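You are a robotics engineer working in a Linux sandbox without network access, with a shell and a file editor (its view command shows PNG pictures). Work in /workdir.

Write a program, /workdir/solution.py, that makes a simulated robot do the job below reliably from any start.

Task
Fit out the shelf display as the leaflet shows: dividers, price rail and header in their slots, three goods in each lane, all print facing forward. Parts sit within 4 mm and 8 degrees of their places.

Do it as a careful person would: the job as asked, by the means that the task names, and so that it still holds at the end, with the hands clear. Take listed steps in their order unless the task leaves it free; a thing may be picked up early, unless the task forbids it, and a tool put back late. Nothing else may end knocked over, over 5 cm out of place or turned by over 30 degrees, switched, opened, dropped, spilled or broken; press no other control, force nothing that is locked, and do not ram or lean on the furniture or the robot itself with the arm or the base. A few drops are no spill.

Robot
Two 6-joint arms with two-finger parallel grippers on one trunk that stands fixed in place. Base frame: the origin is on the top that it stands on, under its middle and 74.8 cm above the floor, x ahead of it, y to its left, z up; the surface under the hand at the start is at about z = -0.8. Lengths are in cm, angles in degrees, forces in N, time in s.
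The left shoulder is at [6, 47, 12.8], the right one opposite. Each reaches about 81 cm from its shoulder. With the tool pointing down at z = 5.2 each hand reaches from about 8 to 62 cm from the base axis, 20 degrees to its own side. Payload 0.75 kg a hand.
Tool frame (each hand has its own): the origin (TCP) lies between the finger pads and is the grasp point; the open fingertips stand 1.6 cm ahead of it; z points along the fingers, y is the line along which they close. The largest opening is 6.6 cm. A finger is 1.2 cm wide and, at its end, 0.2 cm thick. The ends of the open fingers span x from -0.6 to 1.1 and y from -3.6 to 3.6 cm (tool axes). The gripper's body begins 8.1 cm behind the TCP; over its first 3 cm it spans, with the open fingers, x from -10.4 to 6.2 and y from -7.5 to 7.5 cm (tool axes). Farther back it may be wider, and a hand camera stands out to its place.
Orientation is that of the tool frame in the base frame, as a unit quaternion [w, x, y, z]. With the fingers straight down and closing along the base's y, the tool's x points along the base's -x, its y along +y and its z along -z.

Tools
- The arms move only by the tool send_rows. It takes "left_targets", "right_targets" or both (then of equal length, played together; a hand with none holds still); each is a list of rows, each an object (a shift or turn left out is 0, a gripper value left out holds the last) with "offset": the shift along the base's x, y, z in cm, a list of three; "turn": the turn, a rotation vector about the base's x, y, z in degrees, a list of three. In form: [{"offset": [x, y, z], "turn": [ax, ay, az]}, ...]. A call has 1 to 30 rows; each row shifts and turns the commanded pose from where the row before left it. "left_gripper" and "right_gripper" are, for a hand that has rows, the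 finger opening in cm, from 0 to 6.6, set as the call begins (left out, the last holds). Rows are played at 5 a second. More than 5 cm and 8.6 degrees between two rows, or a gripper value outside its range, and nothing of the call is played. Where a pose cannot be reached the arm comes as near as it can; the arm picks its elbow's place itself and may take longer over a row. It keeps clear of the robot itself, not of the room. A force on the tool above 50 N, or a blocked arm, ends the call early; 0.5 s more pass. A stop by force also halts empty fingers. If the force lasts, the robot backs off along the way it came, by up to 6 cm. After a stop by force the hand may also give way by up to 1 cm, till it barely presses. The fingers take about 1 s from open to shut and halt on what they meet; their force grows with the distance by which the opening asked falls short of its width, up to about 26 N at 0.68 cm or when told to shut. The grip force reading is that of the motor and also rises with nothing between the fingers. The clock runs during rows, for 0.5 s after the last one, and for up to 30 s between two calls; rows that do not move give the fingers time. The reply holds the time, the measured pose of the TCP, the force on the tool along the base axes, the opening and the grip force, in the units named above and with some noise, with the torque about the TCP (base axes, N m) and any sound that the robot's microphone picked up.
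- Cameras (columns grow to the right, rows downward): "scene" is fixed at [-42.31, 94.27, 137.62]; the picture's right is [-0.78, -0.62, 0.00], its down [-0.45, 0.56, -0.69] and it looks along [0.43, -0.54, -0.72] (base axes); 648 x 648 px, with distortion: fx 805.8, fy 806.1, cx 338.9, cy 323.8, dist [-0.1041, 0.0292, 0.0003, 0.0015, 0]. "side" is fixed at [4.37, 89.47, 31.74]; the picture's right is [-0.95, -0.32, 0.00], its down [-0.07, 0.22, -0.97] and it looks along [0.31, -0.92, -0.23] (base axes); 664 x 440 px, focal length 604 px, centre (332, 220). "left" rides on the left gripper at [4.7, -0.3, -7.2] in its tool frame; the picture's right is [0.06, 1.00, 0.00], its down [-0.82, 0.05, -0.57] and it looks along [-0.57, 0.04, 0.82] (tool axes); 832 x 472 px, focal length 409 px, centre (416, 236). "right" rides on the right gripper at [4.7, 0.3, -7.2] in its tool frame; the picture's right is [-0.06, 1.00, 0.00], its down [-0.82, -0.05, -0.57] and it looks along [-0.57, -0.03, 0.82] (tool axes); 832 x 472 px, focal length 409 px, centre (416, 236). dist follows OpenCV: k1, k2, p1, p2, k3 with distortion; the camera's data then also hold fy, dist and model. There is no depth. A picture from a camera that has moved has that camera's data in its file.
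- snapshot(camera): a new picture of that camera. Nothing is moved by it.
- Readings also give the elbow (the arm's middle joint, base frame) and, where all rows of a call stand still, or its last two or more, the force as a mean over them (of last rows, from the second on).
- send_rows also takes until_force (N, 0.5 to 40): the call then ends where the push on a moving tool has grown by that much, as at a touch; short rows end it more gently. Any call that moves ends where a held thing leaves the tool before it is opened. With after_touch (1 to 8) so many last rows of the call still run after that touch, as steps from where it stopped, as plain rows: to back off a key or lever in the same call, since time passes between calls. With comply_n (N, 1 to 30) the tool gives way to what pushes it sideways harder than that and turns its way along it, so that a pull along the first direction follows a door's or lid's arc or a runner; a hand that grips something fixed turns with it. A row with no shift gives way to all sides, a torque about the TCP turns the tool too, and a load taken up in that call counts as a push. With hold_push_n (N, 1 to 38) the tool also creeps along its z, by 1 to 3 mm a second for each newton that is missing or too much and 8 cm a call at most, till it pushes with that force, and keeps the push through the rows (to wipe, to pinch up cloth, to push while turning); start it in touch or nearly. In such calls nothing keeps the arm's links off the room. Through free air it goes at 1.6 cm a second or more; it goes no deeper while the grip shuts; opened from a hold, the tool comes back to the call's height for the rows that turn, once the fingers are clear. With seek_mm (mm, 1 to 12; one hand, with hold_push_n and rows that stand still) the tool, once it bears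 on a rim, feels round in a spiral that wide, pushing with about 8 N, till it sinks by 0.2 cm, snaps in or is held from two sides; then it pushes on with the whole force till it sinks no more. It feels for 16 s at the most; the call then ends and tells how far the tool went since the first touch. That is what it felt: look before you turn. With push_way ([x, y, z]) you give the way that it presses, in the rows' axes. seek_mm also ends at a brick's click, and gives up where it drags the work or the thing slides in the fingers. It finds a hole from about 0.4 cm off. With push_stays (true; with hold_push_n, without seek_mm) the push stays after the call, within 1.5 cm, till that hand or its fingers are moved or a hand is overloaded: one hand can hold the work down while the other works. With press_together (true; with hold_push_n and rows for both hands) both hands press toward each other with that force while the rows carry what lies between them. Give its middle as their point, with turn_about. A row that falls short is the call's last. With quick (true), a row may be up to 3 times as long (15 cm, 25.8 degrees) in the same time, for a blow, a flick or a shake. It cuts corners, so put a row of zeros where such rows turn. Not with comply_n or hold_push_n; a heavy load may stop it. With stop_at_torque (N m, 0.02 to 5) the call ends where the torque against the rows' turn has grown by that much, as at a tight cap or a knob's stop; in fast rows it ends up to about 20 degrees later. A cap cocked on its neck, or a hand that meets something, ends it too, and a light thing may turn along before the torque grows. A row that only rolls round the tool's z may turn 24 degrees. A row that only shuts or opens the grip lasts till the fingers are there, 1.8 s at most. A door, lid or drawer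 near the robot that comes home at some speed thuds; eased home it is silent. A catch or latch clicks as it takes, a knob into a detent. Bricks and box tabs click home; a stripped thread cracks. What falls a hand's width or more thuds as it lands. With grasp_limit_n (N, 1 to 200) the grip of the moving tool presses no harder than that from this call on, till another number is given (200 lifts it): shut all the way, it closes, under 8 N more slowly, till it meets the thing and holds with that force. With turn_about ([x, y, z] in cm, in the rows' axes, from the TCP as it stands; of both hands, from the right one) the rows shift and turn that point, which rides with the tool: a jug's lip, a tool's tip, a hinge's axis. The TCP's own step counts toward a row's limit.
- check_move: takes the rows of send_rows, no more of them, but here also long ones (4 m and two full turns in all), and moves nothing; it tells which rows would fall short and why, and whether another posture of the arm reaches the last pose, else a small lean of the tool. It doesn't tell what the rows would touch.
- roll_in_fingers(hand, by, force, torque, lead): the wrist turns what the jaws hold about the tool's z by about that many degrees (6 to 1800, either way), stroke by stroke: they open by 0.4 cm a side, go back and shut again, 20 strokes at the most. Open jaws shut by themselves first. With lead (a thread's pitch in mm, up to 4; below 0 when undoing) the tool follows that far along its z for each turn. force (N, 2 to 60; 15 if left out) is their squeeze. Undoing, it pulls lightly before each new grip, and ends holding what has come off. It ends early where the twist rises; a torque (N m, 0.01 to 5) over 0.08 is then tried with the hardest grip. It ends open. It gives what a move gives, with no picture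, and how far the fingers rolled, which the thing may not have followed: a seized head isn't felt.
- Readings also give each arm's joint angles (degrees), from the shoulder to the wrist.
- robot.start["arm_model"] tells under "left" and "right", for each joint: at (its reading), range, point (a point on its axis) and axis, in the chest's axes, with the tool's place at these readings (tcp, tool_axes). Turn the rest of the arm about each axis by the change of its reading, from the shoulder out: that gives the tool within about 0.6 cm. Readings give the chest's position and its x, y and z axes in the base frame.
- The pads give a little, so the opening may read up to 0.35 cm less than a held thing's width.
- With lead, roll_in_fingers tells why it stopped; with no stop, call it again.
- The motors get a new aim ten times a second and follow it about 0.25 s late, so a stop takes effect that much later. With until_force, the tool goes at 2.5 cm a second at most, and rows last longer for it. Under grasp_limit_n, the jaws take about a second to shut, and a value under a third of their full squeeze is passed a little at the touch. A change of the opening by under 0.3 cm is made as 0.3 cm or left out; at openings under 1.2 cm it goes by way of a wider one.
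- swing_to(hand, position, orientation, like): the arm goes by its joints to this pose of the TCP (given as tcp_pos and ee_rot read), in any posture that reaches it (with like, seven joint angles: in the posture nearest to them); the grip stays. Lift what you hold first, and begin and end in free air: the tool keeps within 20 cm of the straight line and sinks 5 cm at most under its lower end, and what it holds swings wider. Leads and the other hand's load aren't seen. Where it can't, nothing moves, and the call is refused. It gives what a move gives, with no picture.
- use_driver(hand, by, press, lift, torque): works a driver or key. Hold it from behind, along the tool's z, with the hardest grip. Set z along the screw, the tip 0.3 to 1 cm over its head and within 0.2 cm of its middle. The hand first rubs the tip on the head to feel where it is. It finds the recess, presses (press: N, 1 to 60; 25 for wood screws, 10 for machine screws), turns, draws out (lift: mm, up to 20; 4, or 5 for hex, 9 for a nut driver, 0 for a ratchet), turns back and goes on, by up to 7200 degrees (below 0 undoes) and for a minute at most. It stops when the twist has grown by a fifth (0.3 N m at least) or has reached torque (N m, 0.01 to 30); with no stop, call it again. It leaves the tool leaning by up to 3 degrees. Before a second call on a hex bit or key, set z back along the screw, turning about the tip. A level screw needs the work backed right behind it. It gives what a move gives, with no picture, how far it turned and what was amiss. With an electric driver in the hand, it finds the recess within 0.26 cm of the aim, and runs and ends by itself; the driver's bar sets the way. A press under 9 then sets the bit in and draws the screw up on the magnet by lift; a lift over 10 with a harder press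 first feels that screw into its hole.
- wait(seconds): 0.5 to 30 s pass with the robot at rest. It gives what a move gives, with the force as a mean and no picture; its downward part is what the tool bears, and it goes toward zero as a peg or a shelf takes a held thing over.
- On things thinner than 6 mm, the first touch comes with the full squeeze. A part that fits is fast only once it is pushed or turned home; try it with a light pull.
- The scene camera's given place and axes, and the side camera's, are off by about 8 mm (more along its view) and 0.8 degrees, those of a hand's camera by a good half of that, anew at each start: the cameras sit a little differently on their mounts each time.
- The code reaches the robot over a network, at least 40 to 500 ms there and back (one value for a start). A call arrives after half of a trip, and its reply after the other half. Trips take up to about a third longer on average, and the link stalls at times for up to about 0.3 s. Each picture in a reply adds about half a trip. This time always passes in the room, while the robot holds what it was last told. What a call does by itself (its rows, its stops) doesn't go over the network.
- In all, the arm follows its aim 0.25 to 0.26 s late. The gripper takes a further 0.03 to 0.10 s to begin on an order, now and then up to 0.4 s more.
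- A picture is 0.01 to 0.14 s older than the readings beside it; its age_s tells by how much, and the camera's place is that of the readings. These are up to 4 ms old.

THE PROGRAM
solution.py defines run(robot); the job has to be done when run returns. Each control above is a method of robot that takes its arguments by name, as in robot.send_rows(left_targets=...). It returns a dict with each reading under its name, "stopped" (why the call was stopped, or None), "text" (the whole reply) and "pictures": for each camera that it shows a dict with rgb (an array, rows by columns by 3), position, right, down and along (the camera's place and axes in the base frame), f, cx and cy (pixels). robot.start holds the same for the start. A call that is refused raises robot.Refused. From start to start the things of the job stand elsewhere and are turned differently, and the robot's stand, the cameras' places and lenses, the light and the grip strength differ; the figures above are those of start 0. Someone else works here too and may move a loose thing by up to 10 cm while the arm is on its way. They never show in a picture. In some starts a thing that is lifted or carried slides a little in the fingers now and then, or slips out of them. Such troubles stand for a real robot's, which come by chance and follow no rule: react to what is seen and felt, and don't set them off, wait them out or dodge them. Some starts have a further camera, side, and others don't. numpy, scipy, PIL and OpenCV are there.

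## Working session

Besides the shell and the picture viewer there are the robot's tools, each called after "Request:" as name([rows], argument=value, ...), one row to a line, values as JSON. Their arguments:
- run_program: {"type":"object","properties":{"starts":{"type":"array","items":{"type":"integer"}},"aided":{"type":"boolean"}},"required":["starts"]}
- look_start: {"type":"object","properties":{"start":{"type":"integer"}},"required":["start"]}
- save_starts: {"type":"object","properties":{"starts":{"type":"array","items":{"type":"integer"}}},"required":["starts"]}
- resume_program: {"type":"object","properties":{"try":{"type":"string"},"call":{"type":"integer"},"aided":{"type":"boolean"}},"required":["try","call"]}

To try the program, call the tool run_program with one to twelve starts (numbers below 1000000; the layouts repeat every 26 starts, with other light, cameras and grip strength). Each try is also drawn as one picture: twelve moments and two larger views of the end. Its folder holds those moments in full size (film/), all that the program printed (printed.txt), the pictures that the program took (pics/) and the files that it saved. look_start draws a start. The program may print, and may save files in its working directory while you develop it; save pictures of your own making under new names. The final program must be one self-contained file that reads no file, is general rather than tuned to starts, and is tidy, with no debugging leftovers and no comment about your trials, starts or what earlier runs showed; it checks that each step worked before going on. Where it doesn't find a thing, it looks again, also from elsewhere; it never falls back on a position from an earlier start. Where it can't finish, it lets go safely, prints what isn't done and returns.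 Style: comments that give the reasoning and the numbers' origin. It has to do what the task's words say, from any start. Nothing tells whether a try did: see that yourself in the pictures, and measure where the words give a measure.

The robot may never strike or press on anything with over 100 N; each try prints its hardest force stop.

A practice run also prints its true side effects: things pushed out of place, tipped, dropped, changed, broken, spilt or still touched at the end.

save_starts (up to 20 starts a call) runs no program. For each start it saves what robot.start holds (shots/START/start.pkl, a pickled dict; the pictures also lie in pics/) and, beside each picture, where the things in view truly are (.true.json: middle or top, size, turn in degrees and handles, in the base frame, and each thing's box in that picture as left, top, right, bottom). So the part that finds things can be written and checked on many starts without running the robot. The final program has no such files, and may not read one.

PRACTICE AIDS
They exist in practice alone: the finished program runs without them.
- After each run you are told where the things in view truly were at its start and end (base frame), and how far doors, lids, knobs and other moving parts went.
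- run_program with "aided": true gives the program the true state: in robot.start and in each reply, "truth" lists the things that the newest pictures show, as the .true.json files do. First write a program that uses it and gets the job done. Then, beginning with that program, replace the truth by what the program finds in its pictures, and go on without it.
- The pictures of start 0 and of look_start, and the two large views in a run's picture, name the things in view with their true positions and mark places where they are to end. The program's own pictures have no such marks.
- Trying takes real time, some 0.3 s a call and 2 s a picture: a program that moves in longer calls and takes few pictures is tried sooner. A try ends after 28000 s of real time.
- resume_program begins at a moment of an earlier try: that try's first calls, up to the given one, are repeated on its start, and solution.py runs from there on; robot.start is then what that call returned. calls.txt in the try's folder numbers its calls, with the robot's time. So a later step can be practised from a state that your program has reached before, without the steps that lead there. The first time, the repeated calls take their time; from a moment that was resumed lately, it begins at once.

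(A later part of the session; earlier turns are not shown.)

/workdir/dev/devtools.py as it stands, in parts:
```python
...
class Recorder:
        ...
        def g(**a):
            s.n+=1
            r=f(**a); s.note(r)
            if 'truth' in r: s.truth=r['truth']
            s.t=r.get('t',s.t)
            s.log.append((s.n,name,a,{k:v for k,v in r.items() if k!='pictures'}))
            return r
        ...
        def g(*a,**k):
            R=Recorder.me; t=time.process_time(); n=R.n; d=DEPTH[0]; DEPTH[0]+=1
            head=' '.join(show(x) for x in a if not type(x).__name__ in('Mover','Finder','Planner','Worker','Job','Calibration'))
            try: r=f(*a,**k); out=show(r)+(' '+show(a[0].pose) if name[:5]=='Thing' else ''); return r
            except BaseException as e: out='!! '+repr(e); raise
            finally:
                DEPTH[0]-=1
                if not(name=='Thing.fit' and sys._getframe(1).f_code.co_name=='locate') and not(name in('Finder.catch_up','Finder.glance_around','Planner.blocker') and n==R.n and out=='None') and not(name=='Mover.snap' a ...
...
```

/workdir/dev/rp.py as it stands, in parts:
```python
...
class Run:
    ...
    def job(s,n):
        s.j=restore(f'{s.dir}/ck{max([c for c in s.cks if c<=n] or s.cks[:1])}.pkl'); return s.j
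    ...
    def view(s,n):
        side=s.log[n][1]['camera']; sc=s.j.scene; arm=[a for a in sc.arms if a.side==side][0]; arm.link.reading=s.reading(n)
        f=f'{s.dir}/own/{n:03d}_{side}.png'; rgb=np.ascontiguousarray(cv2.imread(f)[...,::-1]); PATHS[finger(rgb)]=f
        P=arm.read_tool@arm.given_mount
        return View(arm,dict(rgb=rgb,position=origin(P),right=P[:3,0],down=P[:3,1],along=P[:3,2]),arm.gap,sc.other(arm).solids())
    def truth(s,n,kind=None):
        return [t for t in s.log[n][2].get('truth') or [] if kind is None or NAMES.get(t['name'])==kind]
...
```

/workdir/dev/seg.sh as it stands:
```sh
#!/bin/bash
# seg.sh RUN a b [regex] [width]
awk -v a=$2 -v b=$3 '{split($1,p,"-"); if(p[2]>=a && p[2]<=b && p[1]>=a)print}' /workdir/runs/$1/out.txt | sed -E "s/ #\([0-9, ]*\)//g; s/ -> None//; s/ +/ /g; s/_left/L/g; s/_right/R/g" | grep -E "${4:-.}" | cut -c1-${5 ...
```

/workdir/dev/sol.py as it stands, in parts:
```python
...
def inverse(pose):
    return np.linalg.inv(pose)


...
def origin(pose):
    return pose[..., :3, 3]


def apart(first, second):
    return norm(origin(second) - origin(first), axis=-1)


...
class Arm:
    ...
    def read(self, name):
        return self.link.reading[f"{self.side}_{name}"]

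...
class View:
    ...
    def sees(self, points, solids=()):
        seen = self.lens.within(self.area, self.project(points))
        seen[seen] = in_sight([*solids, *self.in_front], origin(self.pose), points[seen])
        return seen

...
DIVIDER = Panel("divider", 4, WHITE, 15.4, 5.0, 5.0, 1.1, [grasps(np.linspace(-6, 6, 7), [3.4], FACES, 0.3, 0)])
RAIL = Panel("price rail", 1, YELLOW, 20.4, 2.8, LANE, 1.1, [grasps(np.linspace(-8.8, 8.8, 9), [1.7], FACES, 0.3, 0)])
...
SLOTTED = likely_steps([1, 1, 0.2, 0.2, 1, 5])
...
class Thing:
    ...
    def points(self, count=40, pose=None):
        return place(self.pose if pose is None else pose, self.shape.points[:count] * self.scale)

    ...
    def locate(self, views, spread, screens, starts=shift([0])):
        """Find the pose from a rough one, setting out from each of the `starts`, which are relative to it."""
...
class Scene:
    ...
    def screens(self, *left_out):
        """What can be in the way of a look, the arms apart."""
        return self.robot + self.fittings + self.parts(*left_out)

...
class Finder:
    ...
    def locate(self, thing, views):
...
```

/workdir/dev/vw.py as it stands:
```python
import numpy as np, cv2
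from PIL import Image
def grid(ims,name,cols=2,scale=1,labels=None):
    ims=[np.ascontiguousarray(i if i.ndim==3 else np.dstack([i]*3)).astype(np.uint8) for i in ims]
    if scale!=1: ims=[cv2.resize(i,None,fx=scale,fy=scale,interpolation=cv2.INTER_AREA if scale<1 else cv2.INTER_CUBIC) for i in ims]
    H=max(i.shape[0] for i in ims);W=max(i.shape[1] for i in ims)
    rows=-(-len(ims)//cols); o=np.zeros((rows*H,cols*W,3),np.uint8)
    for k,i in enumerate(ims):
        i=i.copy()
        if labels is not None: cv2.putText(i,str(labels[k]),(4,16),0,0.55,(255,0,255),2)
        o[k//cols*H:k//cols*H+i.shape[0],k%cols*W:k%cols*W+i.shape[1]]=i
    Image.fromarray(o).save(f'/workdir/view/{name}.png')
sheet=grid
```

```bash
cd /workdir/dev; bash seg.sh 049_start3 544 590 "inspect|locate|pick|close_on|last_look|settle|grip|take|plan" 230 | head -50; python3 - <<'EOF'
from rp import *
R=Run('049_start3')
for n in range(560,590):
    T=[t for t in R.truth(n,'bottle') if t['centre'][1]>0]
    r=R.log[n][2]
    print(n,R.log[n][0],[(np.round(t['centre'],1).tolist(),t['tilt']) for t in T],r.get('left_finger_gap'),r.get('right_finger_gap'),r.get('left_tcp_pos'),r.get('right_tcp_pos'))
EOF
```

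```text
 552-552 locate price rail<25.97 2.60 1.46 h4.9 l0.5> [549L,552L] [32] -> [0.560,0.381,-0.000,True] <25.89 2.58 1.44 h4.7 l0.9> 
 547-552 inspect price rail<25.97 2.60 1.46 h4.9 l0.5> 
 568-568 locate bottle<34.63 10.87 5.59 h95.7 l87.7> [554L,558L,560L,564L,568R] [33] -> [0.334,0.480,0.165,True] <34.07 11.21 3.76 h94.1 l68.8> (1.2s)
 568-568 locate bottle<34.07 11.21 3.76 h94.1 l68.8> [554L,558L,560L,564L,568R] [33] -> [0.336,0.470,0.150,True] <34.11 11.15 3.71 h93.9 l68.3> (0.6s)
 568-568 locate bottle<23.35 11.04 8.40 h75.0 l113.7> [554L,558L,560L,564L,568R] [33] -> [0.690,0.597,0.117,True] <23.37 10.82 8.05 h91.2 l112.3> (1.2s)
 568-568 locate bottle<23.37 10.82 8.05 h91.2 l112.3> [554L,558L,560L,564L,568R] [33] -> [0.691,0.600,0.121,True] <23.37 10.80 8.01 h90.7 l112.1> (0.6s)
 572-572 locate bottle<23.37 10.80 8.01 h90.7 l112.1> [570L,572L] [33] -> [0.712,0.592,0.083,True] <23.37 10.79 8.07 h90.8 l113.0> (0.7s)
 572-572 locate bottle<23.37 10.79 8.07 h90.8 l113.0> [570L,572L] [33] -> [0.711,0.594,0.083,True] <23.38 10.80 8.06 h90.8 l112.9> 
 568-572 inspect bottle<23.37 10.80 8.01 h90.7 l112.1> (1.3s)
 572-572 grips bottle<23.38 10.80 8.06 h90.8 l112.9> <23.38 10.80 8.06 h90.8 l112.9> True -> [[3120],#(3120,)] 
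 572-572 first_grips bottle<23.38 10.80 8.06 h90.8 l112.9> -> [[3120],#(3120,)] 
 572-572 grips bottle<23.38 10.80 8.06 h90.8 l112.9> <39.04 10.61 1.44 h4.9 l0.0> -> [[3120],#(3120,)] 
 572-572 plan bottle<23.38 10.80 8.06 h90.8 l112.9> <39.04 10.61 1.44 h4.9 l0.0> -> [12.812,[left,<-0.00 0.54 5.75 h-90.0 l110.0>,4.667,0.062],<10.40 7.13 -0.22 h-62.5 l0.0>,[left,<0.00 0.47 8.30 h90.0 l170.0>,4.667,0.903]] 
 572-572 grips bottle<23.38 10.80 8.06 h90.8 l112.9> <23.38 10.80 8.06 h90.8 l112.9> True -> [[3120],#(3120,)] 
 572-572 first_grips bottle<23.38 10.80 8.06 h90.8 l112.9> -> [[3120],#(3120,)] 
 572-572 grips bottle<23.38 10.80 8.06 h90.8 l112.9> <39.04 10.61 1.44 h4.9 l0.0> -> [[3120],#(3120,)] 
 572-572 plan bottle<23.38 10.80 8.06 h90.8 l112.9> <39.04 10.61 1.44 h4.9 l0.0> -> [12.425,[left,<-0.00 0.54 5.75 h-90.0 l110.0>,4.667,0.062],<17.17 -3.57 -0.22 h-19.2 l0.0>,[left,<0.00 0.47 8.30 h90.0 l170.0>,4.667,0.903]] 
 572-572 grips bottle<23.38 10.80 8.06 h90.8 l112.9> <23.38 10.80 8.06 h90.8 l112.9> True -> [[3120],#(3120,)] 
 572-572 first_grips bottle<23.38 10.80 8.06 h90.8 l112.9> -> [[3120],#(3120,)] 
 572-572 grips bottle<23.38 10.80 8.06 h90.8 l112.9> <39.04 10.61 1.44 h4.9 l0.0> -> [[3120],#(3120,)] 
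 572-572 plan bottle<23.38 10.80 8.06 h90.8 l112.9> <39.04 10.61 1.44 h4.9 l0.0> -> [12.860,[left,<-0.00 0.54 5.75 h-90.0 l110.0>,4.667,0.062],<8.04 17.77 -0.22 h-96.1 l0.0>,[left,<0.00 0.47 8.30 h90.0 l170.0>,4.667,0.903]] 
 572-572 grips bottle<23.38 10.80 8.06 h90.8 l112.9> <23.38 10.80 8.06 h90.8 l112.9> True -> [[3120],#(3120,)] 
 572-572 first_grips bottle<23.38 10.80 8.06 h90.8 l112.9> -> [[3120],#(3120,)] 
 572-572 grips bottle<23.38 10.80 8.06 h90.8 l112.9> <39.04 10.61 1.44 h4.9 l0.0> -> [[3120],#(3120,)] 
 572-572 plan bottle<23.38 10.80 8.06 h90.8 l112.9> <39.04 10.61 1.44 h4.9 l0.0> -> [12.953,[left,<-0.00 0.54 5.75 h-90.0 l110.0>,4.667,0.062],<6.77 12.83 -0.22 h-75.5 l0.0>,[left,<0.22 0.00 8.42 h0.0 l170.0>,5.082,0.903]] 
 572-572 grips bottle<23.38 10.80 8.06 h90.8 l112.9> <23.38 10.80 8.06 h90.8 l112.9> True -> [[3120],#(3120,)] 
 572-572 first_grips bottle<23.38 10.80 8.06 h90.8 l112.9> -> [[3120],#(3120,)] 
 572-572 grips bottle<23.38 10.80 8.06 h90.8 l112.9> <39.04 10.61 1.44 h4.9 l0.0> -> [[3120],#(3120,)] 
 572-572 plan bottle<23.38 10.80 8.06 h90.8 l112.9> <39.04 10.61 1.44 h4.9 l0.0> -> [12.854,[left,<-0.00 0.54 5.75 h-90.0 l110.0>,4.667,0.062],<13.05 -7.49 -0.22 h-24.4 l0.0>,[left,<0.00 0.47 8.30 h90.0 l170.0>,4.667,0.903]] 
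 572-572 grips bottle<23.38 10.80 8.06 h90.8 l112.9> <23.38 10.80 8.06 h90.8 l112.9> True -> [[3120],#(3120,)] 
 572-572 first_grips bottle<23.38 10.80 8.06 h90.8 l112.9> -> [[3120],#(3120,)] 
 572-572 grips bottle<23.38 10.80 8.06 h90.8 l112.9> <39.04 10.61 1.44 h4.9 l0.0> -> [[3120],#(3120,)] 
 572-572 plan bottle<23.38 10.80 8.06 h90.8 l112.9> <39.04 10.61 1.44 h4.9 l0.0> -> [12.981,[left,<-0.00 0.54 5.75 h-90.0 l110.0>,4.667,0.062],<13.52 0.84 -0.22 h-13.3 l0.0>,[left,<0.00 0.57 8.21 h90.0 l160.0>,4.667,0.903]] 
 572-572 grips bottle<23.38 10.80 8.06 h90.8 l112.9> <23.38 10.80 8.06 h90.8 l112.9> True -> [[3120],#(3120,)] 
 572-572 first_grips bottle<23.38 10.80 8.06 h90.8 l112.9> -> [[3120],#(3120,)] 
 572-572 grips bottle<23.38 10.80 8.06 h90.8 l112.9> <39.04 10.61 1.44 h4.9 l0.0> -> [[3120],#(3120,)] 
 572-572 plan bottle<23.38 10.80 8.06 h90.8 l112.9> <39.04 10.61 1.44 h4.9 l0.0> -> [12.767,[left,<-0.00 0.54 5.75 h-90.0 l110.0>,4.667,0.062],<13.06 9.91 -0.22 h-61.3 l0.0>,[left,<0.00 -0.22 8.42 h-90.0 l170.0>,4.667,0.903]] 
 572-572 grips bottle<23.38 10.80 8.06 h90.8 l112.9> <23.38 10.80 8.06 h90.8 l112.9> True -> [[3120],#(3120,)] 
 572-572 first_grips bottle<23.38 10.80 8.06 h90.8 l112.9> -> [[3120],#(3120,)] 
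 572-572 grips bottle<23.38 10.80 8.06 h90.8 l112.9> <39.04 10.61 1.44 h4.9 l0.0> -> [[3120],#(3120,)] 
 572-572 plan bottle<23.38 10.80 8.06 h90.8 l112.9> <39.04 10.61 1.44 h4.9 l0.0> -> [12.794,[left,<-0.00 0.54 5.75 h-90.0 l110.0>,4.667,0.062],<8.74 15.17 -0.22 h-73.8 l0.0>,[left,<0.00 0.57 8.21 h90.0 l160.0>,4.667,0.903]] 
 577-578 last_look left bottle<23.38 10.80 8.06 h90.8 l112.9> 
 580-581 close_on bottle<23.45 10.76 8.26 h91.1 l112.9> [left,<-0.00 0.54 5.75 h-90.0 l110.0>,4.667,0.062] 
 572-581 take bottle<23.38 10.80 8.06 h90.8 l112.9> [left,<-0.00 0.54 5.75 h-90.0 l110.0>,4.667,0.062] 
 586-586 locate bottle<23.39 10.81 23.03 h90.6 l112.8> [584L,586R] [33] -> [0.528,0.549,0.022,True] <23.21 10.56 22.75 h91.6 l112.6> 
 586-586 locate bottle<23.39 10.81 23.03 h90.6 l112.8> [584L,586R] [33] -> [0.538,0.568,0.042,True] <23.12 10.57 22.72 h91.2 l111.8> 
 586-586 locate bottle<23.39 10.81 23.03 h90.6 l112.8> [584L,586R] [33] -> [0.539,0.556,0.030,True] <23.18 10.56 22.72 h91.3 l112.0> (0.6s)
 572-586 pick bottle<23.38 10.80 8.06 h90.8 l112.9> [left,<-0.00 0.54 5.75 h-90.0 l110.0>,4.667,0.062] (1.2s)
 586-586 first_grips bottle<23.21 10.56 22.75 h91.6 l112.6> -> [[[left,<0.20 0.76 5.88 h-89.8 l110.1>,4.667,0.062]],[0.]] 
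 586-586 grips bottle<23.21 10.56 22.75 h91.6 l112.6> <39.04 10.61 1.44 h4.9 l0.0> -> [[3120],#(3120,)] 
560 snapshot [([30.1, 10.8, 5.2], 112)] None None None None
561 send_rows [([30.1, 10.8, 5.2], 112)] 6.6 0.0 [27.35, 17.37, 33.39] [33.58, 8.12, 19.78]
562 send_rows [([30.1, 10.8, 5.2], 112)] 6.6 0.0 [29.28, 20.18, 21.72] [33.58, 8.12, 19.79]
563 send_rows [([30.1, 10.8, 5.2], 112)] 6.6 0.0 [27.47, 17.46, 19.5] [33.58, 8.12, 19.79]
564 snapshot [([30.1, 10.8, 5.2], 112)] None None None None
565 send_rows [([30.1, 10.8, 5.2], 112)] 6.6 6.6 [27.47, 17.46, 19.49] [33.58, 8.18, 19.9]
566 send_rows [([30.1, 10.8, 5.2], 112)] 6.6 6.6 [27.46, 17.46, 19.49] [41.05, -16.4, 31.04]
567 send_rows [([30.1, 10.8, 5.2], 112)] 6.6 6.6 [27.46, 17.46, 19.49] [41.3, -16.51, 19.77]
568 snapshot [([30.1, 10.8, 5.2], 112)] None None None None
569 send_rows [([30.1, 10.8, 5.2], 112)] 6.6 6.6 [24.79, 6.91, 22.48] [41.3, -16.51, 19.77]
570 snapshot [([30.1, 10.8, 5.2], 112)] None None None None
571 send_rows [([30.1, 10.8, 5.2], 112)] 6.6 6.6 [42.88, 16.01, 25.02] [41.3, -16.51, 19.77]
572 snapshot [([30.1, 10.8, 5.2], 112)] None None None None
573 send_rows [([30.1, 10.8, 5.2], 112)] 5.5 6.6 [42.89, 16.02, 25.02] [41.29, -16.51, 19.77]
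574 send_rows [([30.1, 10.8, 5.2], 112)] 5.5 6.6 [42.82, 16.05, 28.04] [41.29, -16.51, 19.77]
575 send_rows [([30.1, 10.8, 5.2], 112)] 5.5 6.6 [28.92, 10.88, 21.54] [41.29, -16.51, 19.77]
576 send_rows [([30.1, 10.8, 5.2], 112)] 5.5 6.6 [28.91, 10.95, 18.39] [41.29, -16.51, 19.77]
577 send_rows [([30.1, 10.8, 5.2], 112)] 5.5 6.6 [28.97, 10.85, 12.86] [41.29, -16.51, 19.77]
578 snapshot [([30.1, 10.8, 5.2], 112)] None None None None
579 send_rows [([30.1, 10.8, 5.2], 112)] 5.5 6.6 [28.89, 11.0, 12.06] [41.29, -16.51, 19.77]
580 send_rows [([30.1, 10.8, 5.2], 112)] 5.5 6.6 [29.02, 10.95, 6.52] [41.29, -16.51, 19.77]
581 send_rows [([30.0, 10.7, 5.1], 112)] 4.88 6.6 [28.98, 10.9, 6.5] [41.29, -16.51, 19.78]
582 send_rows [([30.1, 10.7, 9.0], 112)] 4.88 6.6 [29.08, 10.94, 10.39] [41.29, -16.51, 19.78]
583 send_rows [([30.0, 10.7, 19.9], 112)] 4.88 6.6 [28.97, 10.92, 21.29] [41.29, -16.51, 19.78]
584 snapshot [([30.0, 10.7, 19.9], 112)] None None None None
585 send_rows [([30.0, 10.7, 19.9], 112)] 4.88 6.6 [28.97, 10.92, 21.29] [35.38, -6.03, 28.43]
586 snapshot [([30.0, 10.7, 19.9], 112)] None None None None
587 send_rows [([19.0, 11.6, 33.6], 76)] 4.88 6.6 [18.44, 13.36, 33.75] [35.38, -6.03, 28.43]
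588 send_rows [([16.1, 10.4, 24.4], 13)] 4.88 6.6 [17.22, 10.87, 23.12] [35.38, -6.03, 28.44]
589 send_rows [([16.1, 10.4, 24.4], 13)] 4.88 6.6 [17.22, 10.87, 23.12] [35.38, -6.03, 28.44]
```

```bash
cd /workdir/dev; bash seg.sh 049_start20 465 522 "inspect|pick|close_on|set_down|land|check_hold|let_down| plan |lay_over" 250 | awk '!($2=="plan" && seen[$1]++)' | head -30; sed -n 135,280p src/k_work.py; cat src/b_solid.py | sed -n 5,81p
```

```text
 468-468 plan box<37.35 -20.52 17.05 h94.7 l89.4> <34.40 -11.66 0.71 h-2.4 l0.0> -> [7.890,[right,<0.38 0.03 5.35 h179.9 l130.1>,4.964,0.062],<34.29 -25.56 -0.82 h-58.5 l0.0>,[right,<0.47 0.00 7.60 h0.0 l170.0>,4.964,0.810]] 
 468-471 set_down right <32.58 -27.57 -0.82 h-39.0 l0.0> -> !! Setback('the right arm stopped: stopped in row 10 (right hand): the held thing left the tool; the commanded pose is now the measured one') 
 472-478 inspect box<26.61 -37.31 -0.84 h-34.8 l0.0> (0.9s)
 486-493 inspect box<15.71 -18.74 8.80 h80.9 l179.2> (4.7s)
 493-498 inspect box<23.51 -20.76 -0.82 h135.8 l0.0> (1.0s)
 498-498 lay_over box<15.75 -18.79 8.78 h-15.9 l179.4> <34.40 -11.66 0.71 h-2.4 l0.0> -> [20.554,[right,<0.00 -0.78 2.53 h90.0 l60.0>,4.391,1.960],<6.80 -19.90 1.66 h96.6 l90.0>,[right,<-0.00 -0.05 7.75 h90.0 l150.0>,4.391,0.810]] (1.4s)
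 498-498 plan box<15.75 -18.79 8.78 h-15.9 l179.4> <34.40 -11.66 0.71 h-2.4 l0.0> -> [20.554,[right,<0.00 -0.78 2.53 h90.0 l60.0>,4.391,1.960],<6.80 -19.90 1.66 h96.6 l90.0>,[right,<-0.00 -0.05 7.75 h90.0 l150.0>,4.391,0.810]] (1.4s)
 498-498 lay_over box<15.75 -18.79 8.78 h-15.9 l179.4> <34.40 -11.66 0.71 h-2.4 l0.0> -> [20.446,[right,<0.00 -0.78 2.53 h90.0 l60.0>,4.391,1.960],<6.31 -22.73 1.66 h128.7 l90.0>,[right,<0.00 -0.76 4.95 h-90.0 l130.0>,4.391,0.062]] (1.7s)
 498-498 lay_over box<15.75 -18.79 8.78 h-15.9 l179.4> <34.40 -11.66 0.71 h-2.4 l0.0> -> [21.046,[right,<0.00 -0.78 2.53 h90.0 l60.0>,4.391,1.960],<11.00 -21.58 1.66 h96.4 l90.0>,[right,<-0.00 -0.31 5.49 h90.0 l130.0>,4.391,0.062]] (1.4s)
 498-498 lay_over box<15.75 -18.79 8.78 h-15.9 l179.4> <34.40 -11.66 0.71 h-2.4 l0.0> -> [18.002,[left,<0.72 -0.00 4.46 h-180.0 l40.0>,4.964,0.062],<14.93 17.34 1.38 h-4.7 l90.0>,[left,<0.43 -0.00 5.43 h180.0 l120.0>,4.964,0.062]] (1.4s)
 498-498 lay_over box<15.75 -18.79 8.78 h-15.9 l179.4> <34.40 -11.66 0.71 h-2.4 l0.0> -> [18.548,[right,<0.72 -0.00 4.46 h-180.0 l40.0>,4.964,0.062],<6.38 -20.38 1.38 h-111.2 l90.0>,[left,<0.78 0.00 7.02 h0.0 l120.0>,4.964,0.810]] (1.7s)
 498-498 lay_over box<15.75 -18.79 8.78 h-15.9 l179.4> <34.40 -11.66 0.71 h-2.4 l0.0> -> [18.074,[right,<0.00 -0.76 4.59 h90.0 l50.0>,4.391,0.062],<10.65 -20.49 1.66 h-136.8 l90.0>,[right,<0.00 -0.78 7.02 h-90.0 l120.0>,4.391,0.810]] (1.7s)
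 498-498 lay_over box<15.75 -18.79 8.78 h-15.9 l179.4> <34.40 -11.66 0.71 h-2.4 l0.0> -> [16.648,[right,<-0.76 -0.00 4.59 h0.0 l50.0>,4.964,0.062],<13.16 -28.17 1.38 h-7.0 l90.0>,[right,<-0.31 0.00 5.49 h0.0 l130.0>,4.964,0.062]] (1.7s)
 498-498 lay_over box<15.75 -18.79 8.78 h-15.9 l179.4> <34.40 -11.66 0.71 h-2.4 l0.0> -> [21.988,[right,<0.00 -0.78 2.53 h90.0 l60.0>,4.391,1.960],<38.85 -23.55 1.66 h176.4 l90.0>,[right,<-0.00 -0.31 5.49 h90.0 l130.0>,4.391,0.062]] (1.5s)
 505-506 close_on box<15.81 -18.77 8.75 h-14.5 l179.4> [right,<0.00 -0.78 2.53 h90.0 l60.0>,4.391,1.960] 
 507-510 check_hold right (0.9s)
 498-510 pick box<15.75 -18.79 8.78 h-15.9 l179.4> [right,<0.00 -0.78 2.53 h90.0 l60.0>,4.391,1.960] (1.1s)
 510-510 lay_over box<15.87 -19.08 11.67 h-72.3 l179.2> <34.40 -11.66 0.71 h-2.4 l0.0> -> [14.957,[right,<-0.07 -0.70 0.84 h89.9 l59.8>,4.391,1.960],<4.49 -19.02 1.66 h77.6 l90.0>,[right,<-0.00 -0.18 5.53 h90.0 l140.0>,4.391,0.062]] (1.3s)
 510-510 plan box<15.87 -19.08 11.67 h-72.3 l179.2> <34.40 -11.66 0.71 h-2.4 l0.0> -> [14.957,[right,<-0.07 -0.70 0.84 h89.9 l59.8>,4.391,1.960],<4.49 -19.02 1.66 h77.6 l90.0>,[right,<-0.00 -0.18 5.53 h90.0 l140.0>,4.391,0.062]] (1.3s)
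 510-510 lay_over box<15.87 -19.08 11.67 h-72.3 l179.2> <34.40 -11.66 0.71 h-2.4 l0.0> -> [15.573,[right,<-0.07 -0.70 0.84 h89.9 l59.8>,4.391,1.960],<6.19 -20.81 1.66 h69.9 l90.0>,[right,<-0.00 -0.31 5.49 h90.0 l130.0>,4.391,0.062]] (1.4s)
 514-518 check_hold right (1.1s)
 510-518 set_down right <6.19 -20.81 1.66 h69.9 l90.0> -> !! Setback('the box has swivelled in the fingers') (1.3s)
 519-519 lay_over box<5.54 -20.55 10.06 h69.0 l139.7> <34.40 -11.66 0.71 h-2.4 l0.0> -> [inf,None,None,None] 
 519-519 plan box<5.54 -20.55 10.06 h69.0 l139.7> <34.40 -11.66 0.71 h-2.4 l0.0> -> [inf,None,None,None] 
 519-519 lay_over box<5.54 -20.55 10.06 h69.0 l139.7> <12.84 8.08 -0.82 h115.4 l0.0> -> [inf,None,None,None] 
 519-519 lay_over box<5.54 -20.55 10.06 h69.0 l139.7> <32.51 -27.27 -0.82 h167.1 l0.0> -> [inf,None,None,None] 
 519-519 lay_over box<5.54 -20.55 10.06 h69.0 l139.7> <33.09 -27.85 -0.82 h-117.7 l0.0> -> [inf,None,None,None] 
 519-519 lay_over box<5.54 -20.55 10.06 h69.0 l139.7> <11.45 10.22 -0.82 h-140.7 l0.0> -> [inf,None,None,None] 
 519-519 lay_over box<5.54 -20.55 10.06 h69.0 l139.7> <9.48 10.16 -0.82 h75.1 l0.0> -> [inf,None,None,None] 
 519-519 lay_over box<5.54 -20.55 10.06 h69.0 l139.7> <12.61 -1.46 -0.82 h10.6 l0.0> -> [inf,None,None,None] 
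                                        azimuth=(front - spread, front + spread)):
                return views
        return []

    def measure_hold(self, arm, views, carried=True):
        """Find how the load sits in the hand. It can slide and swivel between the pads, but do little else."""
        thing, hold = arm.load, squared(arm.hold, arm.grip_used.grasp)
        pads, slides, flat = inverse(hold) @ shift(*PAD), np.array([0, -1.3, 1.3]), thing.kind in PANELS
        # A sheet's faces lie truer between the pads than a good does, and its rim less so.
        tilt = 1.5 if by_rim(thing, arm.grip_used) else 0.1 if flat else 0.4
        sunk, free = (likely_steps([0.6, 0.06, 0.6, tilt, swivel, 0.4], pads) for swivel in (0.5, 6))
        sunk[:3, Y] *= 0.15 if flat else 1
        # Mostly a load just sinks a little, so anything else has to fit clearly better. The hand's own camera,
        # which looks along the load, can't tell that alone.
        guesses = [(sunk, shift(z=slides)), (free, shift(y=slides) if flat else shift(z=slides))]
        if carried:  # only on the way can it have swung far
            guesses.append((free, pads @ turn(Y, np.arange(-84, 85, 12)) @ inverse(pads)))
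        needed = thing.least_agreement
        for spread, starts in guesses if len(views) > 1 else guesses[:1]:
            thing.pose = arm.tool @ hold
            edges = thing.locate(views, spread, self.scene.screens(thing), starts).edges
            if edges > needed:
                arm.hold, needed = inverse(arm.tool) @ thing.pose, edges + 0.08
        thing.pose = arm.tool @ arm.hold

    def check_hold(self, arm):
        self.measure_hold(arm, [self.mover.snap(arm)] + self.watch(arm, arm.load.outline(arm.load.pose), []))

    def bring(self, arm, goal, entry):
        """Carry the load to `entry`, above its goal, and measure its hold. Gives the arms that see it."""
        thing, tool = arm.load, goal @ inverse(arm.hold)

        def insist_on_hold():  # or else the hand may no longer fit where it was to go
            if stride(tool, goal @ inverse(arm.hold)) > 3:
                raise Setback(f"the {thing.kind.name} has swivelled in the fingers")

        self.come_over(arm, shift(z=origin(goal)[Z] - origin(entry)[Z]) @ entry @ inverse(arm.hold))
        if thing.kind in GOODS and arm.tipped > 18:  # its weight may have swung it out over what stands below
            self.check_hold(arm)
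            insist_on_hold()
        arm.glide(entry @ inverse(arm.hold), 1.5)
        points = np.vstack([thing.outline(thing.pose), thing.outline(goal)])
        views = self.watch(arm, points, [tool, self.overhead(arm, tool)]) + [self.mover.snap(arm)]
        self.measure_hold(arm, views)
        insist_on_hold()
        return [view.arm for view in views]

    def put(self, arm, pose, within=0.12):
        arm.settle(pose @ inverse(arm.hold), origin(arm.hold), within)

    def roomiest(self, good, goal):
        """The pose near `goal` at which the good keeps farthest from its neighbours, as they really stand."""
        x, y = grid(*[np.linspace(-0.6, 0.6, 13)] * 2)
        skin = place(shift(x, y, 0.5) @ goal, good.kind.shape.edges[::3, :3] * good.scale)
        # Brushing past another good does no harm, while landing on the rim of a panel stops it.
        cramp = sum(np.exp(-solid.distance(skin).min(-1) / 0.25) * (4 if solid.half.min() < 1 else 1)
                    for solid in self.scene.screens(good) if solid.distance(origin(goal)) < 6)
        return (shift(x, y) @ goal)[np.argmin(cramp + 0.3 * (x**2 + y**2))]

    def set_down(self, arm, goal):
        """Stand the load at `goal`. It comes down where there is most room and moves over only at the last."""
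        scene, good = self.scene, arm.load
        spot, ahead = self.roomiest(good, goal), -2.0 * scene.display[:2, X] * (apart(goal, scene.display) < 10)
        # Until its hold has been measured, it keeps ahead of the row behind it, or above a row on either side.
        entry = shift(*ahead, 7.5) @ spot
        if room_among(scene.parts(good), good.outline(entry), 0) < 0.3:
            ahead, entry = 0 * ahead, shift(z=good.kind.height * good.scale + 1) @ spot
        self.bring(arm, goal, entry)
        self.put(arm, shift(*0.2 * ahead, 5.8) @ spot, 0.2)  # just over the dividers
        self.put(arm, shift(z=3.5) @ spot)  # just over the price rail
        self.put(arm, shift(z=0.8) @ spot, 0.5)
        self.land(arm, goal)

    def land(self, arm, goal):
        """Aim while the good still hangs free, then go a little past the touch, so that it is not dropped."""
        self.put(arm, shift(z=0.4) @ goal)
        self.lower(arm, goal, -0.15)
        self.release(arm, goal)
        self.rise(arm)

    def let_down(self, arm):
        """The last resort for a load that has no place to go: lower it onto what lies below, and let go there."""
        tools, solids = shift(z=-np.arange(0, 45, 0.25)) @ arm.tool, self.scene.around(arm)
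        joints = np.nan_to_num(arm.joints_for(tools))
        rooms = np.minimum(arm.room(joints, solids, arm.gap), room_among(solids, arm.load.outline(tools @ arm.hold), 0))
        arm.glide(tools[np.argmin((rooms > 0.2) & (joint_room(joints) > 0))], 0.6, free=False)
        self.release(arm, arm.load.pose)
        self.rise(arm)

    def insert(self, arm, goal):
        """Feel for the slots with a panel's tabs and press it home."""
        panel = arm.load
        tab = -panel.kind.bottom * panel.scale
        # It comes down a little aside: a divider ends 1 mm before the back bar, and the others pass the dividers' ends.
        aside = self.scene.display[:3, X] * (1 if panel.kind is HEADER else -1)
        beside = shift(*0.6 * aside) @ goal @ shift(0.6 * (panel.kind is DIVIDER))
        watchers = self.bring(arm, goal, beside @ shift(z=tab + 1.7))
        # The cameras may misjudge its height by half a tab. Beside the slots the tabs are sure to land on top,
        # so the height that is felt there is the one to count from.
        self.touch_down(arm, beside @ shift(z=tab))
        goal, landed = goal @ shift(z=difference(goal, panel.pose)[Z] - tab), origin(arm.tool)[Z]
        for misses, spot in enumerate(goal @ shift(*np.transpose(PROBES))):
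            arm.glide(shift(z=max(tab + 1 - difference(goal, panel.pose)[Z], 0)) @ arm.tool, 0.5, free=False)
            self.put(arm, shift(*0.45 * aside) @ spot @ shift(z=tab + 0.6), 0.2)
            if misses:  # they may have changed the hold, which shows truly only once the arm no longer presses
                self.measure_again(arm, watchers)
            if hand_balls(spot @ inverse(arm.hold), arm.gap)[0][:, Z].min() < origin(beside)[Z] - 0.2:
                raise Setback(f"the {panel.kind.name} has slid so far up that the fingertips would land first")
            self.put(arm, spot @ shift(z=tab + 0.35), 0.08)
            self.lower(arm, spot, tab - 0.75)
            if (difference(goal, panel.pose)[Z] < tab - 0.3 and self.press_home(arm, spot, watchers)
                    and origin(arm.tool)[Z] < landed - 0.75 * tab):
                arm.glide(arm.tool, free=False)
                self.release(arm, panel.pose)
                self.rise(arm)
                return
        raise Setback(f"the tabs of the {panel.kind.name} miss their slots")

    def touch_down(self, arm, pose):
        """Lower the load past `pose` until the hand clearly stays behind its aim, which tells that it stands."""
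        self.put(arm, pose @ shift(z=0.6), 0.2)
        for depth in (0.55, 0.85):
            self.lower(arm, pose, -depth)
            if difference(pose, arm.load.pose)[Z] > 0.15 - depth:
                return
        raise Setback(f"the tabs of the {arm.load.kind.name} are not felt where they should be")

    def lower(self, arm, pose, height):
        """Aim the load at this height over `pose`. The arm presses with some 15 N for each cm that it falls short."""
        arm.glide(pose @ shift(z=height) @ inverse(arm.hold), 0.2, free=False)

    def measure_again(self, arm, watchers):
        self.measure_hold(arm, [self.mover.snap(each) for each in watchers], carried=False)

    def press_home(self, arm, goal, watchers):
        """Press the panel down until the cameras see it seated; tells whether its tabs are well in."""
        panel = arm.load
        for press in (0.5, 0.8):  # a harder press would only slide it in the fingers
            self.lower(arm, goal, -press)
            self.measure_again(arm, watchers)
            standing_out = (panel.outline(panel.pose) - panel.outline(goal))[:, Z].max()
            if not 0.25 < standing_out < 0.6:  # seated, or a tab stands on top, where pressing can't help
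                break
        return standing_out < 0.6
# whatever moves is a set of balls.
# ---------------------------------------------------------------------------

FAR = 3.0  # clearances beyond this are not told apart


class Solid:
    """A block with the given half sizes whose upright edges are rounded by `radius`."""

    def __init__(self, pose, half, radius=0.0):
        self.pose, self.centre, self.axes = pose, origin(pose), pose[:3, :3]
        self.half, self.radius = np.asarray(half, float), radius
        self.extent = np.abs(self.axes) @ self.half

    @classmethod
    def spanning(cls, pose, xs, ys, zs, radius=0.0):
        low, high = np.array([xs, ys, zs], float).T
        return cls(pose @ shift(*(low + high) / 2), (high - low) / 2, radius)

    def moved(self, pose):
        return Solid(pose @ self.pose, self.half, self.radius)

    def grown(self, margin):
        return Solid(self.pose, self.half + margin, self.radius)

    def balls(self):
        """Overlapping balls, as rows of x, y, z and radius, that about fill the block."""
        thick = self.half.min()
        inner = self.half - thick
        counts = np.round(2 * inner / max(1.3 * thick, 2.0)).astype(int) + 1
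        centres = np.stack(grid(*(np.linspace(-a, a, n) * (n > 1) for a, n in zip(inner, counts))), -1)
        # They are somewhat thicker than the block, so as to cover most of its edges too.
        return np.c_[place(self.pose, centres), np.full(len(centres), 1.15 * thick + 0.25)]

    def distance(self, points):
        over = np.abs((points - self.centre) @ self.axes) - self.half
        a, b, high = over[..., 0] + self.radius, over[..., 1] + self.radius, over[..., 2]
        flat = np.hypot(np.maximum(a, 0), np.maximum(b, 0)) + np.minimum(np.maximum(a, b), 0) - self.radius
        return np.hypot(np.maximum(flat, 0), np.maximum(high, 0)) + np.minimum(np.maximum(flat, high), 0)

    def hides(self, eye, points):
        """Whether the lines of sight from `eye` to `points` pass through the block."""
        start = (eye - self.centre) @ self.axes
        way = (points - eye) @ self.axes + 1e-9
        first, second = (-self.half - start) / way, (self.half - start) / way
        enter, leave = np.minimum(first, second).max(-1), np.maximum(first, second).min(-1)
        enter, leave = np.maximum(enter, 0), np.minimum(leave, 1)
        hidden = enter < leave
        if self.radius:
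            middle = eye + (points - eye) * ((enter + leave) / 2)[..., None]
            hidden &= self.distance(middle) < 0.1
        return hidden


def room_among(solids, centres, radii):
    """The least gap between the solids and each of the sets of balls in `centres`."""
    points = centres.reshape(-1, 3)
    radius = np.broadcast_to(radii, centres.shape[:-1]).ravel()
    columns, reach = points.T.copy(), radius + FAR
    gaps = np.full(len(points), FAR)
    for solid in solids:
        near = np.flatnonzero(np.abs(columns[Y] - solid.centre[Y]) < solid.extent[Y] + reach)
        for axis in (Z, X):
            near = near[np.abs(columns[axis, near] - solid.centre[axis]) < solid.extent[axis] + reach[near]]
        if len(near):
            gaps[near] = np.minimum(gaps[near], solid.distance(points[near]) - radius[near])
    return gaps.reshape(centres.shape[:-1]).min(-1)


def in_sight(solids, eye, points):
    free = np.ones(np.broadcast_shapes(eye.shape, points.shape)[:-1], bool)
    ends = np.vstack([eye.reshape(-1, 3), points])
    low, high = ends.min(0), ends.max(0)
    for solid in solids:
        if (solid.centre + solid.extent > low).all() and (solid.centre - solid.extent < high).all():
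            free &= ~solid.hides(eye, points)
    return free
```

```bash
cd /workdir/dev; sed -n 8,75p src/c_arm.py; ls ../runs/049_start3/ck5*.pkl ../runs/049_start20/ck5*.pkl | xargs -n1 basename | tr '\n' ' '
```

```text
WIDEST = 6.6
PAD = np.array([0.35, 0, 0.7])  # the middle of the pads in tool axes, between the TCP and the fingertips
TIP = np.array([0.48, 0, 1.58])  # the middle of their front edges
# Inside the joints' ranges, and away from the stretched elbow and the straight wrist.
JOINT_LOW = np.array([-172, -100, 26, -172, 12, -172])
JOINT_HIGH = np.array([172, 66, 172, 172, 123, 172])

# Blocks around the arm, measured in pictures from the other hand: link, x, y and z range.
ARM_BLOCKS = [(0, (-2, 2), (-2, 2), (8, 30)),                  # upper arm
              (0, (1.5, 8), (-5, 5), (28, 32)),                # elbow
              (1, (-3, 3), (-3, 3), (2, 32)),                  # forearm
              (2, (-3.2, 3.2), (-3.2, 3.2), (-22, -13)),       # wrist
              (2, (-11.7, 1.7), (-2.4, 2.4), (-13.7, -9.3)),   # motor and bracket
              (2, (-2.8, 2.6), (-7.5, 7.5), (-10, -7.5)),      # the fingers' runner
              (2, (2.5, 7), (-1.5, 1.5), (-9.8, -6.8))]        # camera
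# Cross sections of a finger: z, its x range, and its y range counted from the pad.
FINGER_SECTIONS = np.array([(1.58, -0.15, 1.1, 0.0, 0.2), (-3.7, -2.2, 2.6, 0.3, 2.6), (-7.0, -2.3, 2.7, 0.3, 2.7)])


def finger_points():
    """Points along the long edges of the finger on the +y side."""
    sections = np.vstack([np.linspace(*FINGER_SECTIONS[:2], 8), np.linspace(*FINGER_SECTIONS[1:], 3)[1:]])
    return np.array([(x, y, z) for z, back, front, inner, outer in sections for x, y in
                     ((back, inner), (back, outer), ((back + front) / 2, outer), (front, outer), (front, inner))])


LINK_SOLIDS = [[Solid.spanning(np.eye(4), *ranges) for on, *ranges in ARM_BLOCKS if on == link] for link in range(3)]
LINK_BALLS = [np.vstack([solid.balls() for solid in solids]) for solids in LINK_SOLIDS]
SHOULDER = Solid.spanning(np.eye(4), (-3.5, 3.5), (-5.5, 5.5), (-4, 30), 2.0)
FINGER_POINTS = finger_points()


def hand_balls(tool, gap, load=None):
    """Centres and radii of the balls around the hand, and around a load whose balls are given in tool axes."""
    body = LINK_BALLS[2] if load is None else np.vstack([LINK_BALLS[2], load])
    finger = FINGER_POINTS + np.multiply.outer(gap, [[0, 0.5, 0]])
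    centres = np.concatenate([place(tool, part) for part in (body[:, :3], finger, finger * [1, -1, 1])], -2)
    return centres, np.pad(body[:, 3], (0, 2 * len(FINGER_POINTS)))


def hand_solids(tool, gap):
    solids = [solid.moved(tool) for solid in LINK_SOLIDS[2]]
    sections = np.vstack([np.linspace(*FINGER_SECTIONS[:2], 4), FINGER_SECTIONS[2]])
    for side, (thin, (z, back, front, _, outer)) in itertools.product((1, -1), zip(sections, sections[1:])):
        across = sorted((side * gap / 2, side * (gap / 2 + outer)))
        solids.append(Solid.spanning(tool, (back, front), across, (z, thin[0])))
    return solids


def outreach(joints):
    """How far upper arm and forearm reach out sideways, as shares of their lengths."""
    return np.sin(np.radians(np.stack([joints[..., 1] + UPPER_SLANT, joints[..., 1] + joints[..., 2]], -1)))


def joint_room(joints):
    """How many degrees the joints keep from their limits; below zero where they can't be had."""
    # With the hand rolled far round, its bracket meets the forearm before the wrist's own limit.
    bracket = JOINT_HIGH[4] - 0.6 * (np.abs(joints[..., 5]) - 125) - joints[..., 4]
    # Right over the shoulder, the wrist's place no longer tells the robot which way the arm is to face.
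    outward = 60 * (outreach(joints).sum(-1) - 0.25)
    room = np.min([np.minimum(joints - JOINT_LOW, JOINT_HIGH - joints).min(-1), bracket, outward], 0)
    return np.nan_to_num(room, nan=-90.0)


def eased(length, top_speed):
    """Shares of the way at which the rows end, with a gentle start and stop."""
    steps = np.arange(int(length / top_speed) + 3) + 1.0
    steps = np.minimum(np.minimum(steps, steps[::-1]), 3)
ck510.pkl ck519.pkl ck520.pkl ck521.pkl ck522.pkl ck523.pkl ck524.pkl ck525.pkl ck526.pkl ck527.pkl ck528.pkl ck529.pkl ck530.pkl ck531.pkl ck532.pkl ck533.pkl ck534.pkl ck508.pkl ck51.pkl ck521.pkl ck528.pkl ck542.pkl ck568.pkl ck586.pkl 
```

```bash
cd /workdir/dev; cat > t60.py <<'EOF'
from rp import *
from multiprocessing import Pool
def one(run):
    R=Run(run); out=open(R.dir+'/out.txt').read(); L=[]
    for a,b in re.findall(r'^ *(\d+)-(\d+) +review',out,re.M):
        a,b=int(a),int(b); j=R.job(b+1); S=j.scene
        V=[R.view(n) for n in range(a+1,b+1) if R.log[n][0]=='snapshot']
        s=f'{run} {a} '
        for t in sorted([t for t in S.things if t.kind is DIVIDER],key=lambda t:origin(inverse(S.display)@t.pose)[1])+[t for t in S.things if t.kind is RAIL]:
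            sc=S.screens(t); seen=sorted([v.sees(t.points(),sc).mean() for v in V])[::-1]
            c=copy.copy(t); g=c.locate(V,SLOTTED,sc)
            s+=f'| {seen[0]:.1f} {seen[1]:.1f} e{g.edges:.2f} c{g.colour:.2f} d{apart(c.pose,t.pose):.1f}{"" if g.found else " NO"} '
        L.append(s)
    return L
if __name__=='__main__':
    runs=[os.path.basename(d) for p in sys.argv[1:] for d in sorted(glob.glob(f'/workdir/runs/{p}_*')) if os.path.exists(d+'/log.pkl')]
    for L in Pool(4).imap(one,runs):
        for l in L: print(l)
EOF
nproc; OPENBLAS_NUM_THREADS=1 python3 t60.py 049 046
```

```text
2
049_start1 1031 | 0.1 0.1 e0.60 c-0.05 d0.1 | 1.0 0.8 e0.63 c0.55 d0.1 | 1.0 1.0 e0.61 c0.66 d0.9 | 0.7 0.7 e0.68 c0.73 d0.1 | 0.9 0.9 e0.76 c0.04 d0.1 
049_start1 1085 | 0.1 0.1 e0.57 c-0.47 d0.2 NO | 1.0 1.0 e0.53 c0.65 d0.2 | 1.0 1.0 e0.60 c0.64 d1.5 | 0.6 0.5 e0.68 c0.70 d0.2 | 0.9 0.9 e0.81 c-0.01 d0.1 multiprocessing.pool.RemoteTraceback: 
"""
Traceback (most recent call last):
  File "/workdir/dev/t60.py", line 12, in one
    s+=f'| {seen[0]:.1f} {seen[1]:.1f} e{g.edges:.2f} c{g.colour:.2f} d{apart(c.pose,t.pose):.1f}{"" if g.found else " NO"} '
            ~~~~^^^
IndexError: list index out of range
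"""

The above exception was the direct cause of the following exception:

Traceback (most recent call last):
  File "/workdir/dev/t60.py", line 17, in <module>
    for L in Pool(4).imap(one,runs):
             ~~~~~~~~~~~~^^^^^^^^^^
IndexError: list index out of range
```

```bash
cd /workdir/dev; grep -hE "^ *[0-9]+-[0-9]+ +review" ../runs/049_*/out.txt | cut -c1-60 | tr '\n' ';'; sed -i "s/for v in V\])\[::-1\]/for v in V]+[0,0])[::-1]/; s/s=f'{run} {a} '/s=f'{run} {a} n{len(V)}'/; s/c=copy.copy(t); g=/c=copy.copy(t)\n            if not V: continue\n            g=/; s/Pool(4)/Pool(2)/" t60.py; OPENBLAS_NUM_THREADS=1 python3 t60.py 049 046; sed -n '/def look(/,/^    def [a-z_]*(/p' src/h_move.py
```

```text
1031-1043 review  -> None (5.0s);1085-1094 review  -> None (5.4s); 870-885  review  -> None (2.8s); 917-918  review  -> None (3.9s);1042-1052 review  -> None (5.1s);1100-1107 review  -> None (5.2s);1040-1044 review  -> None (3.3s);1091-1098 review  -> None (3.6s); 942-943  review  -> None (4.1s); 981-985  review  -> None (4.3s);1034-1035 review  -> None (4.1s);1092-1093 review  -> None (3.9s);1288-1298 review  -> None (4.8s);1335-1347 review  -> None (2.6s);049_start1 1031 n4| 0.1 0.1 e0.60 c-0.05 d0.1 | 1.0 0.8 e0.63 c0.55 d0.1 | 1.0 1.0 e0.61 c0.66 d0.9 | 0.7 0.7 e0.68 c0.73 d0.1 | 0.9 0.9 e0.76 c0.04 d0.1 
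049_start1 1085 n4| 0.1 0.1 e0.57 c-0.47 d0.2 NO | 1.0 1.0 e0.53 c0.65 d0.2 | 1.0 1.0 e0.60 c0.64 d1.5 | 0.6 0.5 e0.68 c0.70 d0.2 | 0.9 0.9 e0.81 c-0.01 d0.1 
049_start10 870 n4| 0.1 0.1 e0.66 c-0.70 d0.1 NO | 1.0 1.0 e0.63 c0.75 d0.4 | 1.0 1.0 e0.71 c0.77 d0.2 | 0.6 0.3 e0.74 c0.25 d0.1 | 0.9 0.9 e0.77 c0.27 d0.1 
049_start10 917 n0
049_start15 1042 n3| 0.1 0.1 e0.59 c-0.48 d0.3 NO | 1.0 1.0 e0.62 c-0.14 d0.3 | 1.0 1.0 e0.61 c0.82 d0.1 | 0.0 0.0 e0.00 c-0.38 d0.0 NO | 0.8 0.8 e0.78 c0.18 d0.3 
049_start15 1100 n2| 0.1 0.1 e0.62 c-0.61 d0.5 NO | 1.0 0.9 e0.67 c-0.07 d0.6 | 1.0 1.0 e0.69 c0.79 d0.4 | 0.3 0.1 e0.61 c0.21 d0.1 | 0.9 0.7 e0.75 c0.15 d0.2 
049_start17 1040 n2| 0.1 0.1 e0.47 c-0.38 d0.2 NO | 1.0 1.0 e0.72 c0.72 d0.1 | 0.9 0.7 e0.50 c0.60 d1.8 | 0.1 0.0 e0.51 c0.16 d0.1 | 0.1 0.1 e0.42 c-0.20 d0.1 NO 
049_start17 1091 n2| 0.1 0.1 e0.73 c-0.43 d0.0 | 1.0 1.0 e0.73 c0.72 d0.5 | 1.0 0.9 e0.80 c0.75 d1.5 | 0.1 0.0 e0.67 c0.13 d0.2 | 0.6 0.6 e0.76 c0.26 d0.1 
049_start23 942 n0
049_start23 981 n1| 0.1 0.0 e0.57 c-0.64 d0.1 NO | 1.0 0.0 e0.76 c0.11 d0.7 | 1.0 0.0 e0.58 c0.72 d0.2 | 0.1 0.0 e0.80 c-0.31 d1.3 | 0.9 0.0 e0.78 c0.28 d0.1 
049_start3 1034 n0
049_start3 1092 n0
049_start8 1288 n4| 0.1 0.1 e0.68 c0.12 d0.0 | 0.7 0.6 e0.54 c0.44 d0.7 | 1.0 1.0 e0.63 c0.74 d0.6 | 0.9 0.8 e0.68 c0.73 d0.1 | 0.9 0.9 e0.80 c0.26 d0.2 
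049_start8 1335 n4| 0.1 0.1 e0.65 c-0.29 d0.1 | 0.8 0.7 e0.56 c0.71 d0.6 | 1.0 1.0 e0.63 c0.77 d0.7 | 0.8 0.6 e0.70 c0.54 d0.0 | 0.9 0.9 e0.82 c0.23 d0.1 
046_start13 727 n1| 0.1 0.0 e0.49 c0.00 d0.2 | 0.7 0.0 e0.60 c-0.27 d2.3 | 1.0 0.0 e0.60 c0.85 d0.1 | 0.4 0.0 e0.59 c0.72 d0.1 | 0.9 0.0 e0.67 c0.06 d0.3 
046_start13 751 n1| 0.1 0.0 e0.53 c-0.03 d0.1 | 0.7 0.0 e0.55 c-0.13 d0.2 | 1.0 0.0 e0.61 c0.85 d0.1 | 0.5 0.0 e0.76 c0.82 d0.1 | 0.8 0.0 e0.67 c0.02 d0.3 
046_start18 893 n3| 0.1 0.1 e0.56 c-0.85 d0.3 NO | 1.0 0.9 e0.52 c0.49 d0.2 | 1.0 1.0 e0.68 c0.79 d0.2 | 0.2 0.1 e0.57 c0.33 d1.9 | 0.9 0.9 e0.67 c0.26 d0.1 
046_start18 928 n4| 0.1 0.1 e0.70 c-0.60 d0.1 NO | 0.8 0.8 e0.60 c0.60 d0.0 | 1.0 1.0 e0.80 c0.80 d0.3 | 0.5 0.4 e0.72 c0.59 d0.2 | 0.9 0.9 e0.87 c0.25 d0.1 
046_start18 1038 n4| 0.1 0.1 e0.64 c-0.47 d0.1 NO | 1.0 0.8 e0.63 c0.39 d0.1 | 1.0 1.0 e0.77 c0.69 d0.3 | 0.4 0.2 e0.64 c0.39 d0.1 | 0.9 0.9 e0.84 c0.23 d0.1 
046_start2 686 n4| 0.1 0.1 e0.53 c-0.61 d0.1 NO | 1.0 1.0 e0.61 c0.58 d0.2 | 1.0 1.0 e0.60 c0.74 d0.2 | 0.2 0.1 e0.53 c0.16 d0.1 | 0.9 0.8 e0.80 c-0.12 d0.2 
046_start2 722 n4| 0.1 0.1 e0.64 c-0.67 d0.1 NO | 1.0 0.9 e0.55 c0.24 d0.2 | 1.0 1.0 e0.66 c0.76 d0.1 | 0.6 0.1 e0.60 c0.35 d0.9 | 0.9 0.9 e0.82 c0.31 d0.3 
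046_start2 939 n4| 0.1 0.1 e0.56 c-0.68 d0.2 NO | 1.0 1.0 e0.65 c0.45 d0.4 | 1.0 1.0 e0.69 c0.83 d0.2 | 0.1 0.1 e0.80 c-0.35 d1.3 | 0.9 0.9 e0.76 c0.28 d0.2 
046_start2 1027 n4| 0.1 0.1 e0.59 c-0.74 d0.1 NO | 1.0 1.0 e0.68 c0.34 d0.6 | 1.0 1.0 e0.74 c0.70 d0.1 | 0.2 0.2 e0.67 c0.11 d0.0 | 0.9 0.9 e0.83 c0.27 d0.3 
046_start5 790 n0
046_start5 813 n1| 0.1 0.0 e0.57 c-0.66 d0.2 NO | 1.0 0.0 e0.56 c0.90 d0.2 | 1.0 0.0 e0.57 c0.34 d0.2 | 0.1 0.0 e0.61 c-0.16 d1.8 | 0.9 0.0 e0.74 c0.26 d0.1 
046_start5 911 n0
046_start5 973 n0
046_start5 1014 n1| 0.1 0.0 e0.76 c-0.36 d0.1 | 1.0 0.0 e0.82 c0.79 d0.4 | 0.3 0.0 e0.53 c0.37 d1.7 | 0.1 0.0 e0.59 c-0.08 d1.2 | 0.1 0.0 e0.00 c-0.16 d0.0 NO 
046_start5 1074 n2| 0.1 0.0 e0.59 c-0.10 d0.1 | 1.0 1.0 e0.79 c0.71 d0.3 | 0.3 0.3 e0.65 c-0.25 d2.3 | 0.1 0.0 e0.82 c-0.00 d1.1 | 0.1 0.1 e0.59 c-0.27 d0.4 
046_start7 795 n1| 0.1 0.0 e0.40 c-0.51 d0.4 NO | 1.0 0.0 e0.69 c0.64 d0.4 | 0.6 0.0 e0.66 c0.20 d2.3 | 0.1 0.0 e0.57 c-0.35 d0.8 NO | 0.1 0.0 e0.61 c-0.24 d0.1 
046_start7 817 n2| 0.1 0.0 e0.62 c-0.49 d0.1 NO | 1.0 0.8 e0.48 c0.54 d0.1 | 1.0 1.0 e0.54 c0.75 d1.1 | 0.7 0.1 e0.69 c0.52 d0.1 | 0.9 0.8 e0.72 c0.21 d0.1 
046_start7 954 n3| 0.0 0.0 e0.00 c-0.01 d0.0 NO | 0.7 0.6 e0.56 c0.45 d1.2 | 1.0 1.0 e0.71 c0.77 d0.3 | 0.3 0.1 e0.60 c0.33 d0.1 | 0.4 0.3 e0.80 c0.15 d0.1 
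    def look(self, arm, points, distance, **wishes):
        """Go where the points can be seen and take a picture; a list of that one view, or of none."""
        if arm.gap < WIDEST - 0.4:
            arm.grip(WIDEST)
        for _ in range(2):
            joints = self.viewpoint(arm, points, distance, **wishes)
            if joints is not None:
                with suppress(Setback):
                    self.go(arm, joints)
                    return [self.snap(arm)]
        return []
```

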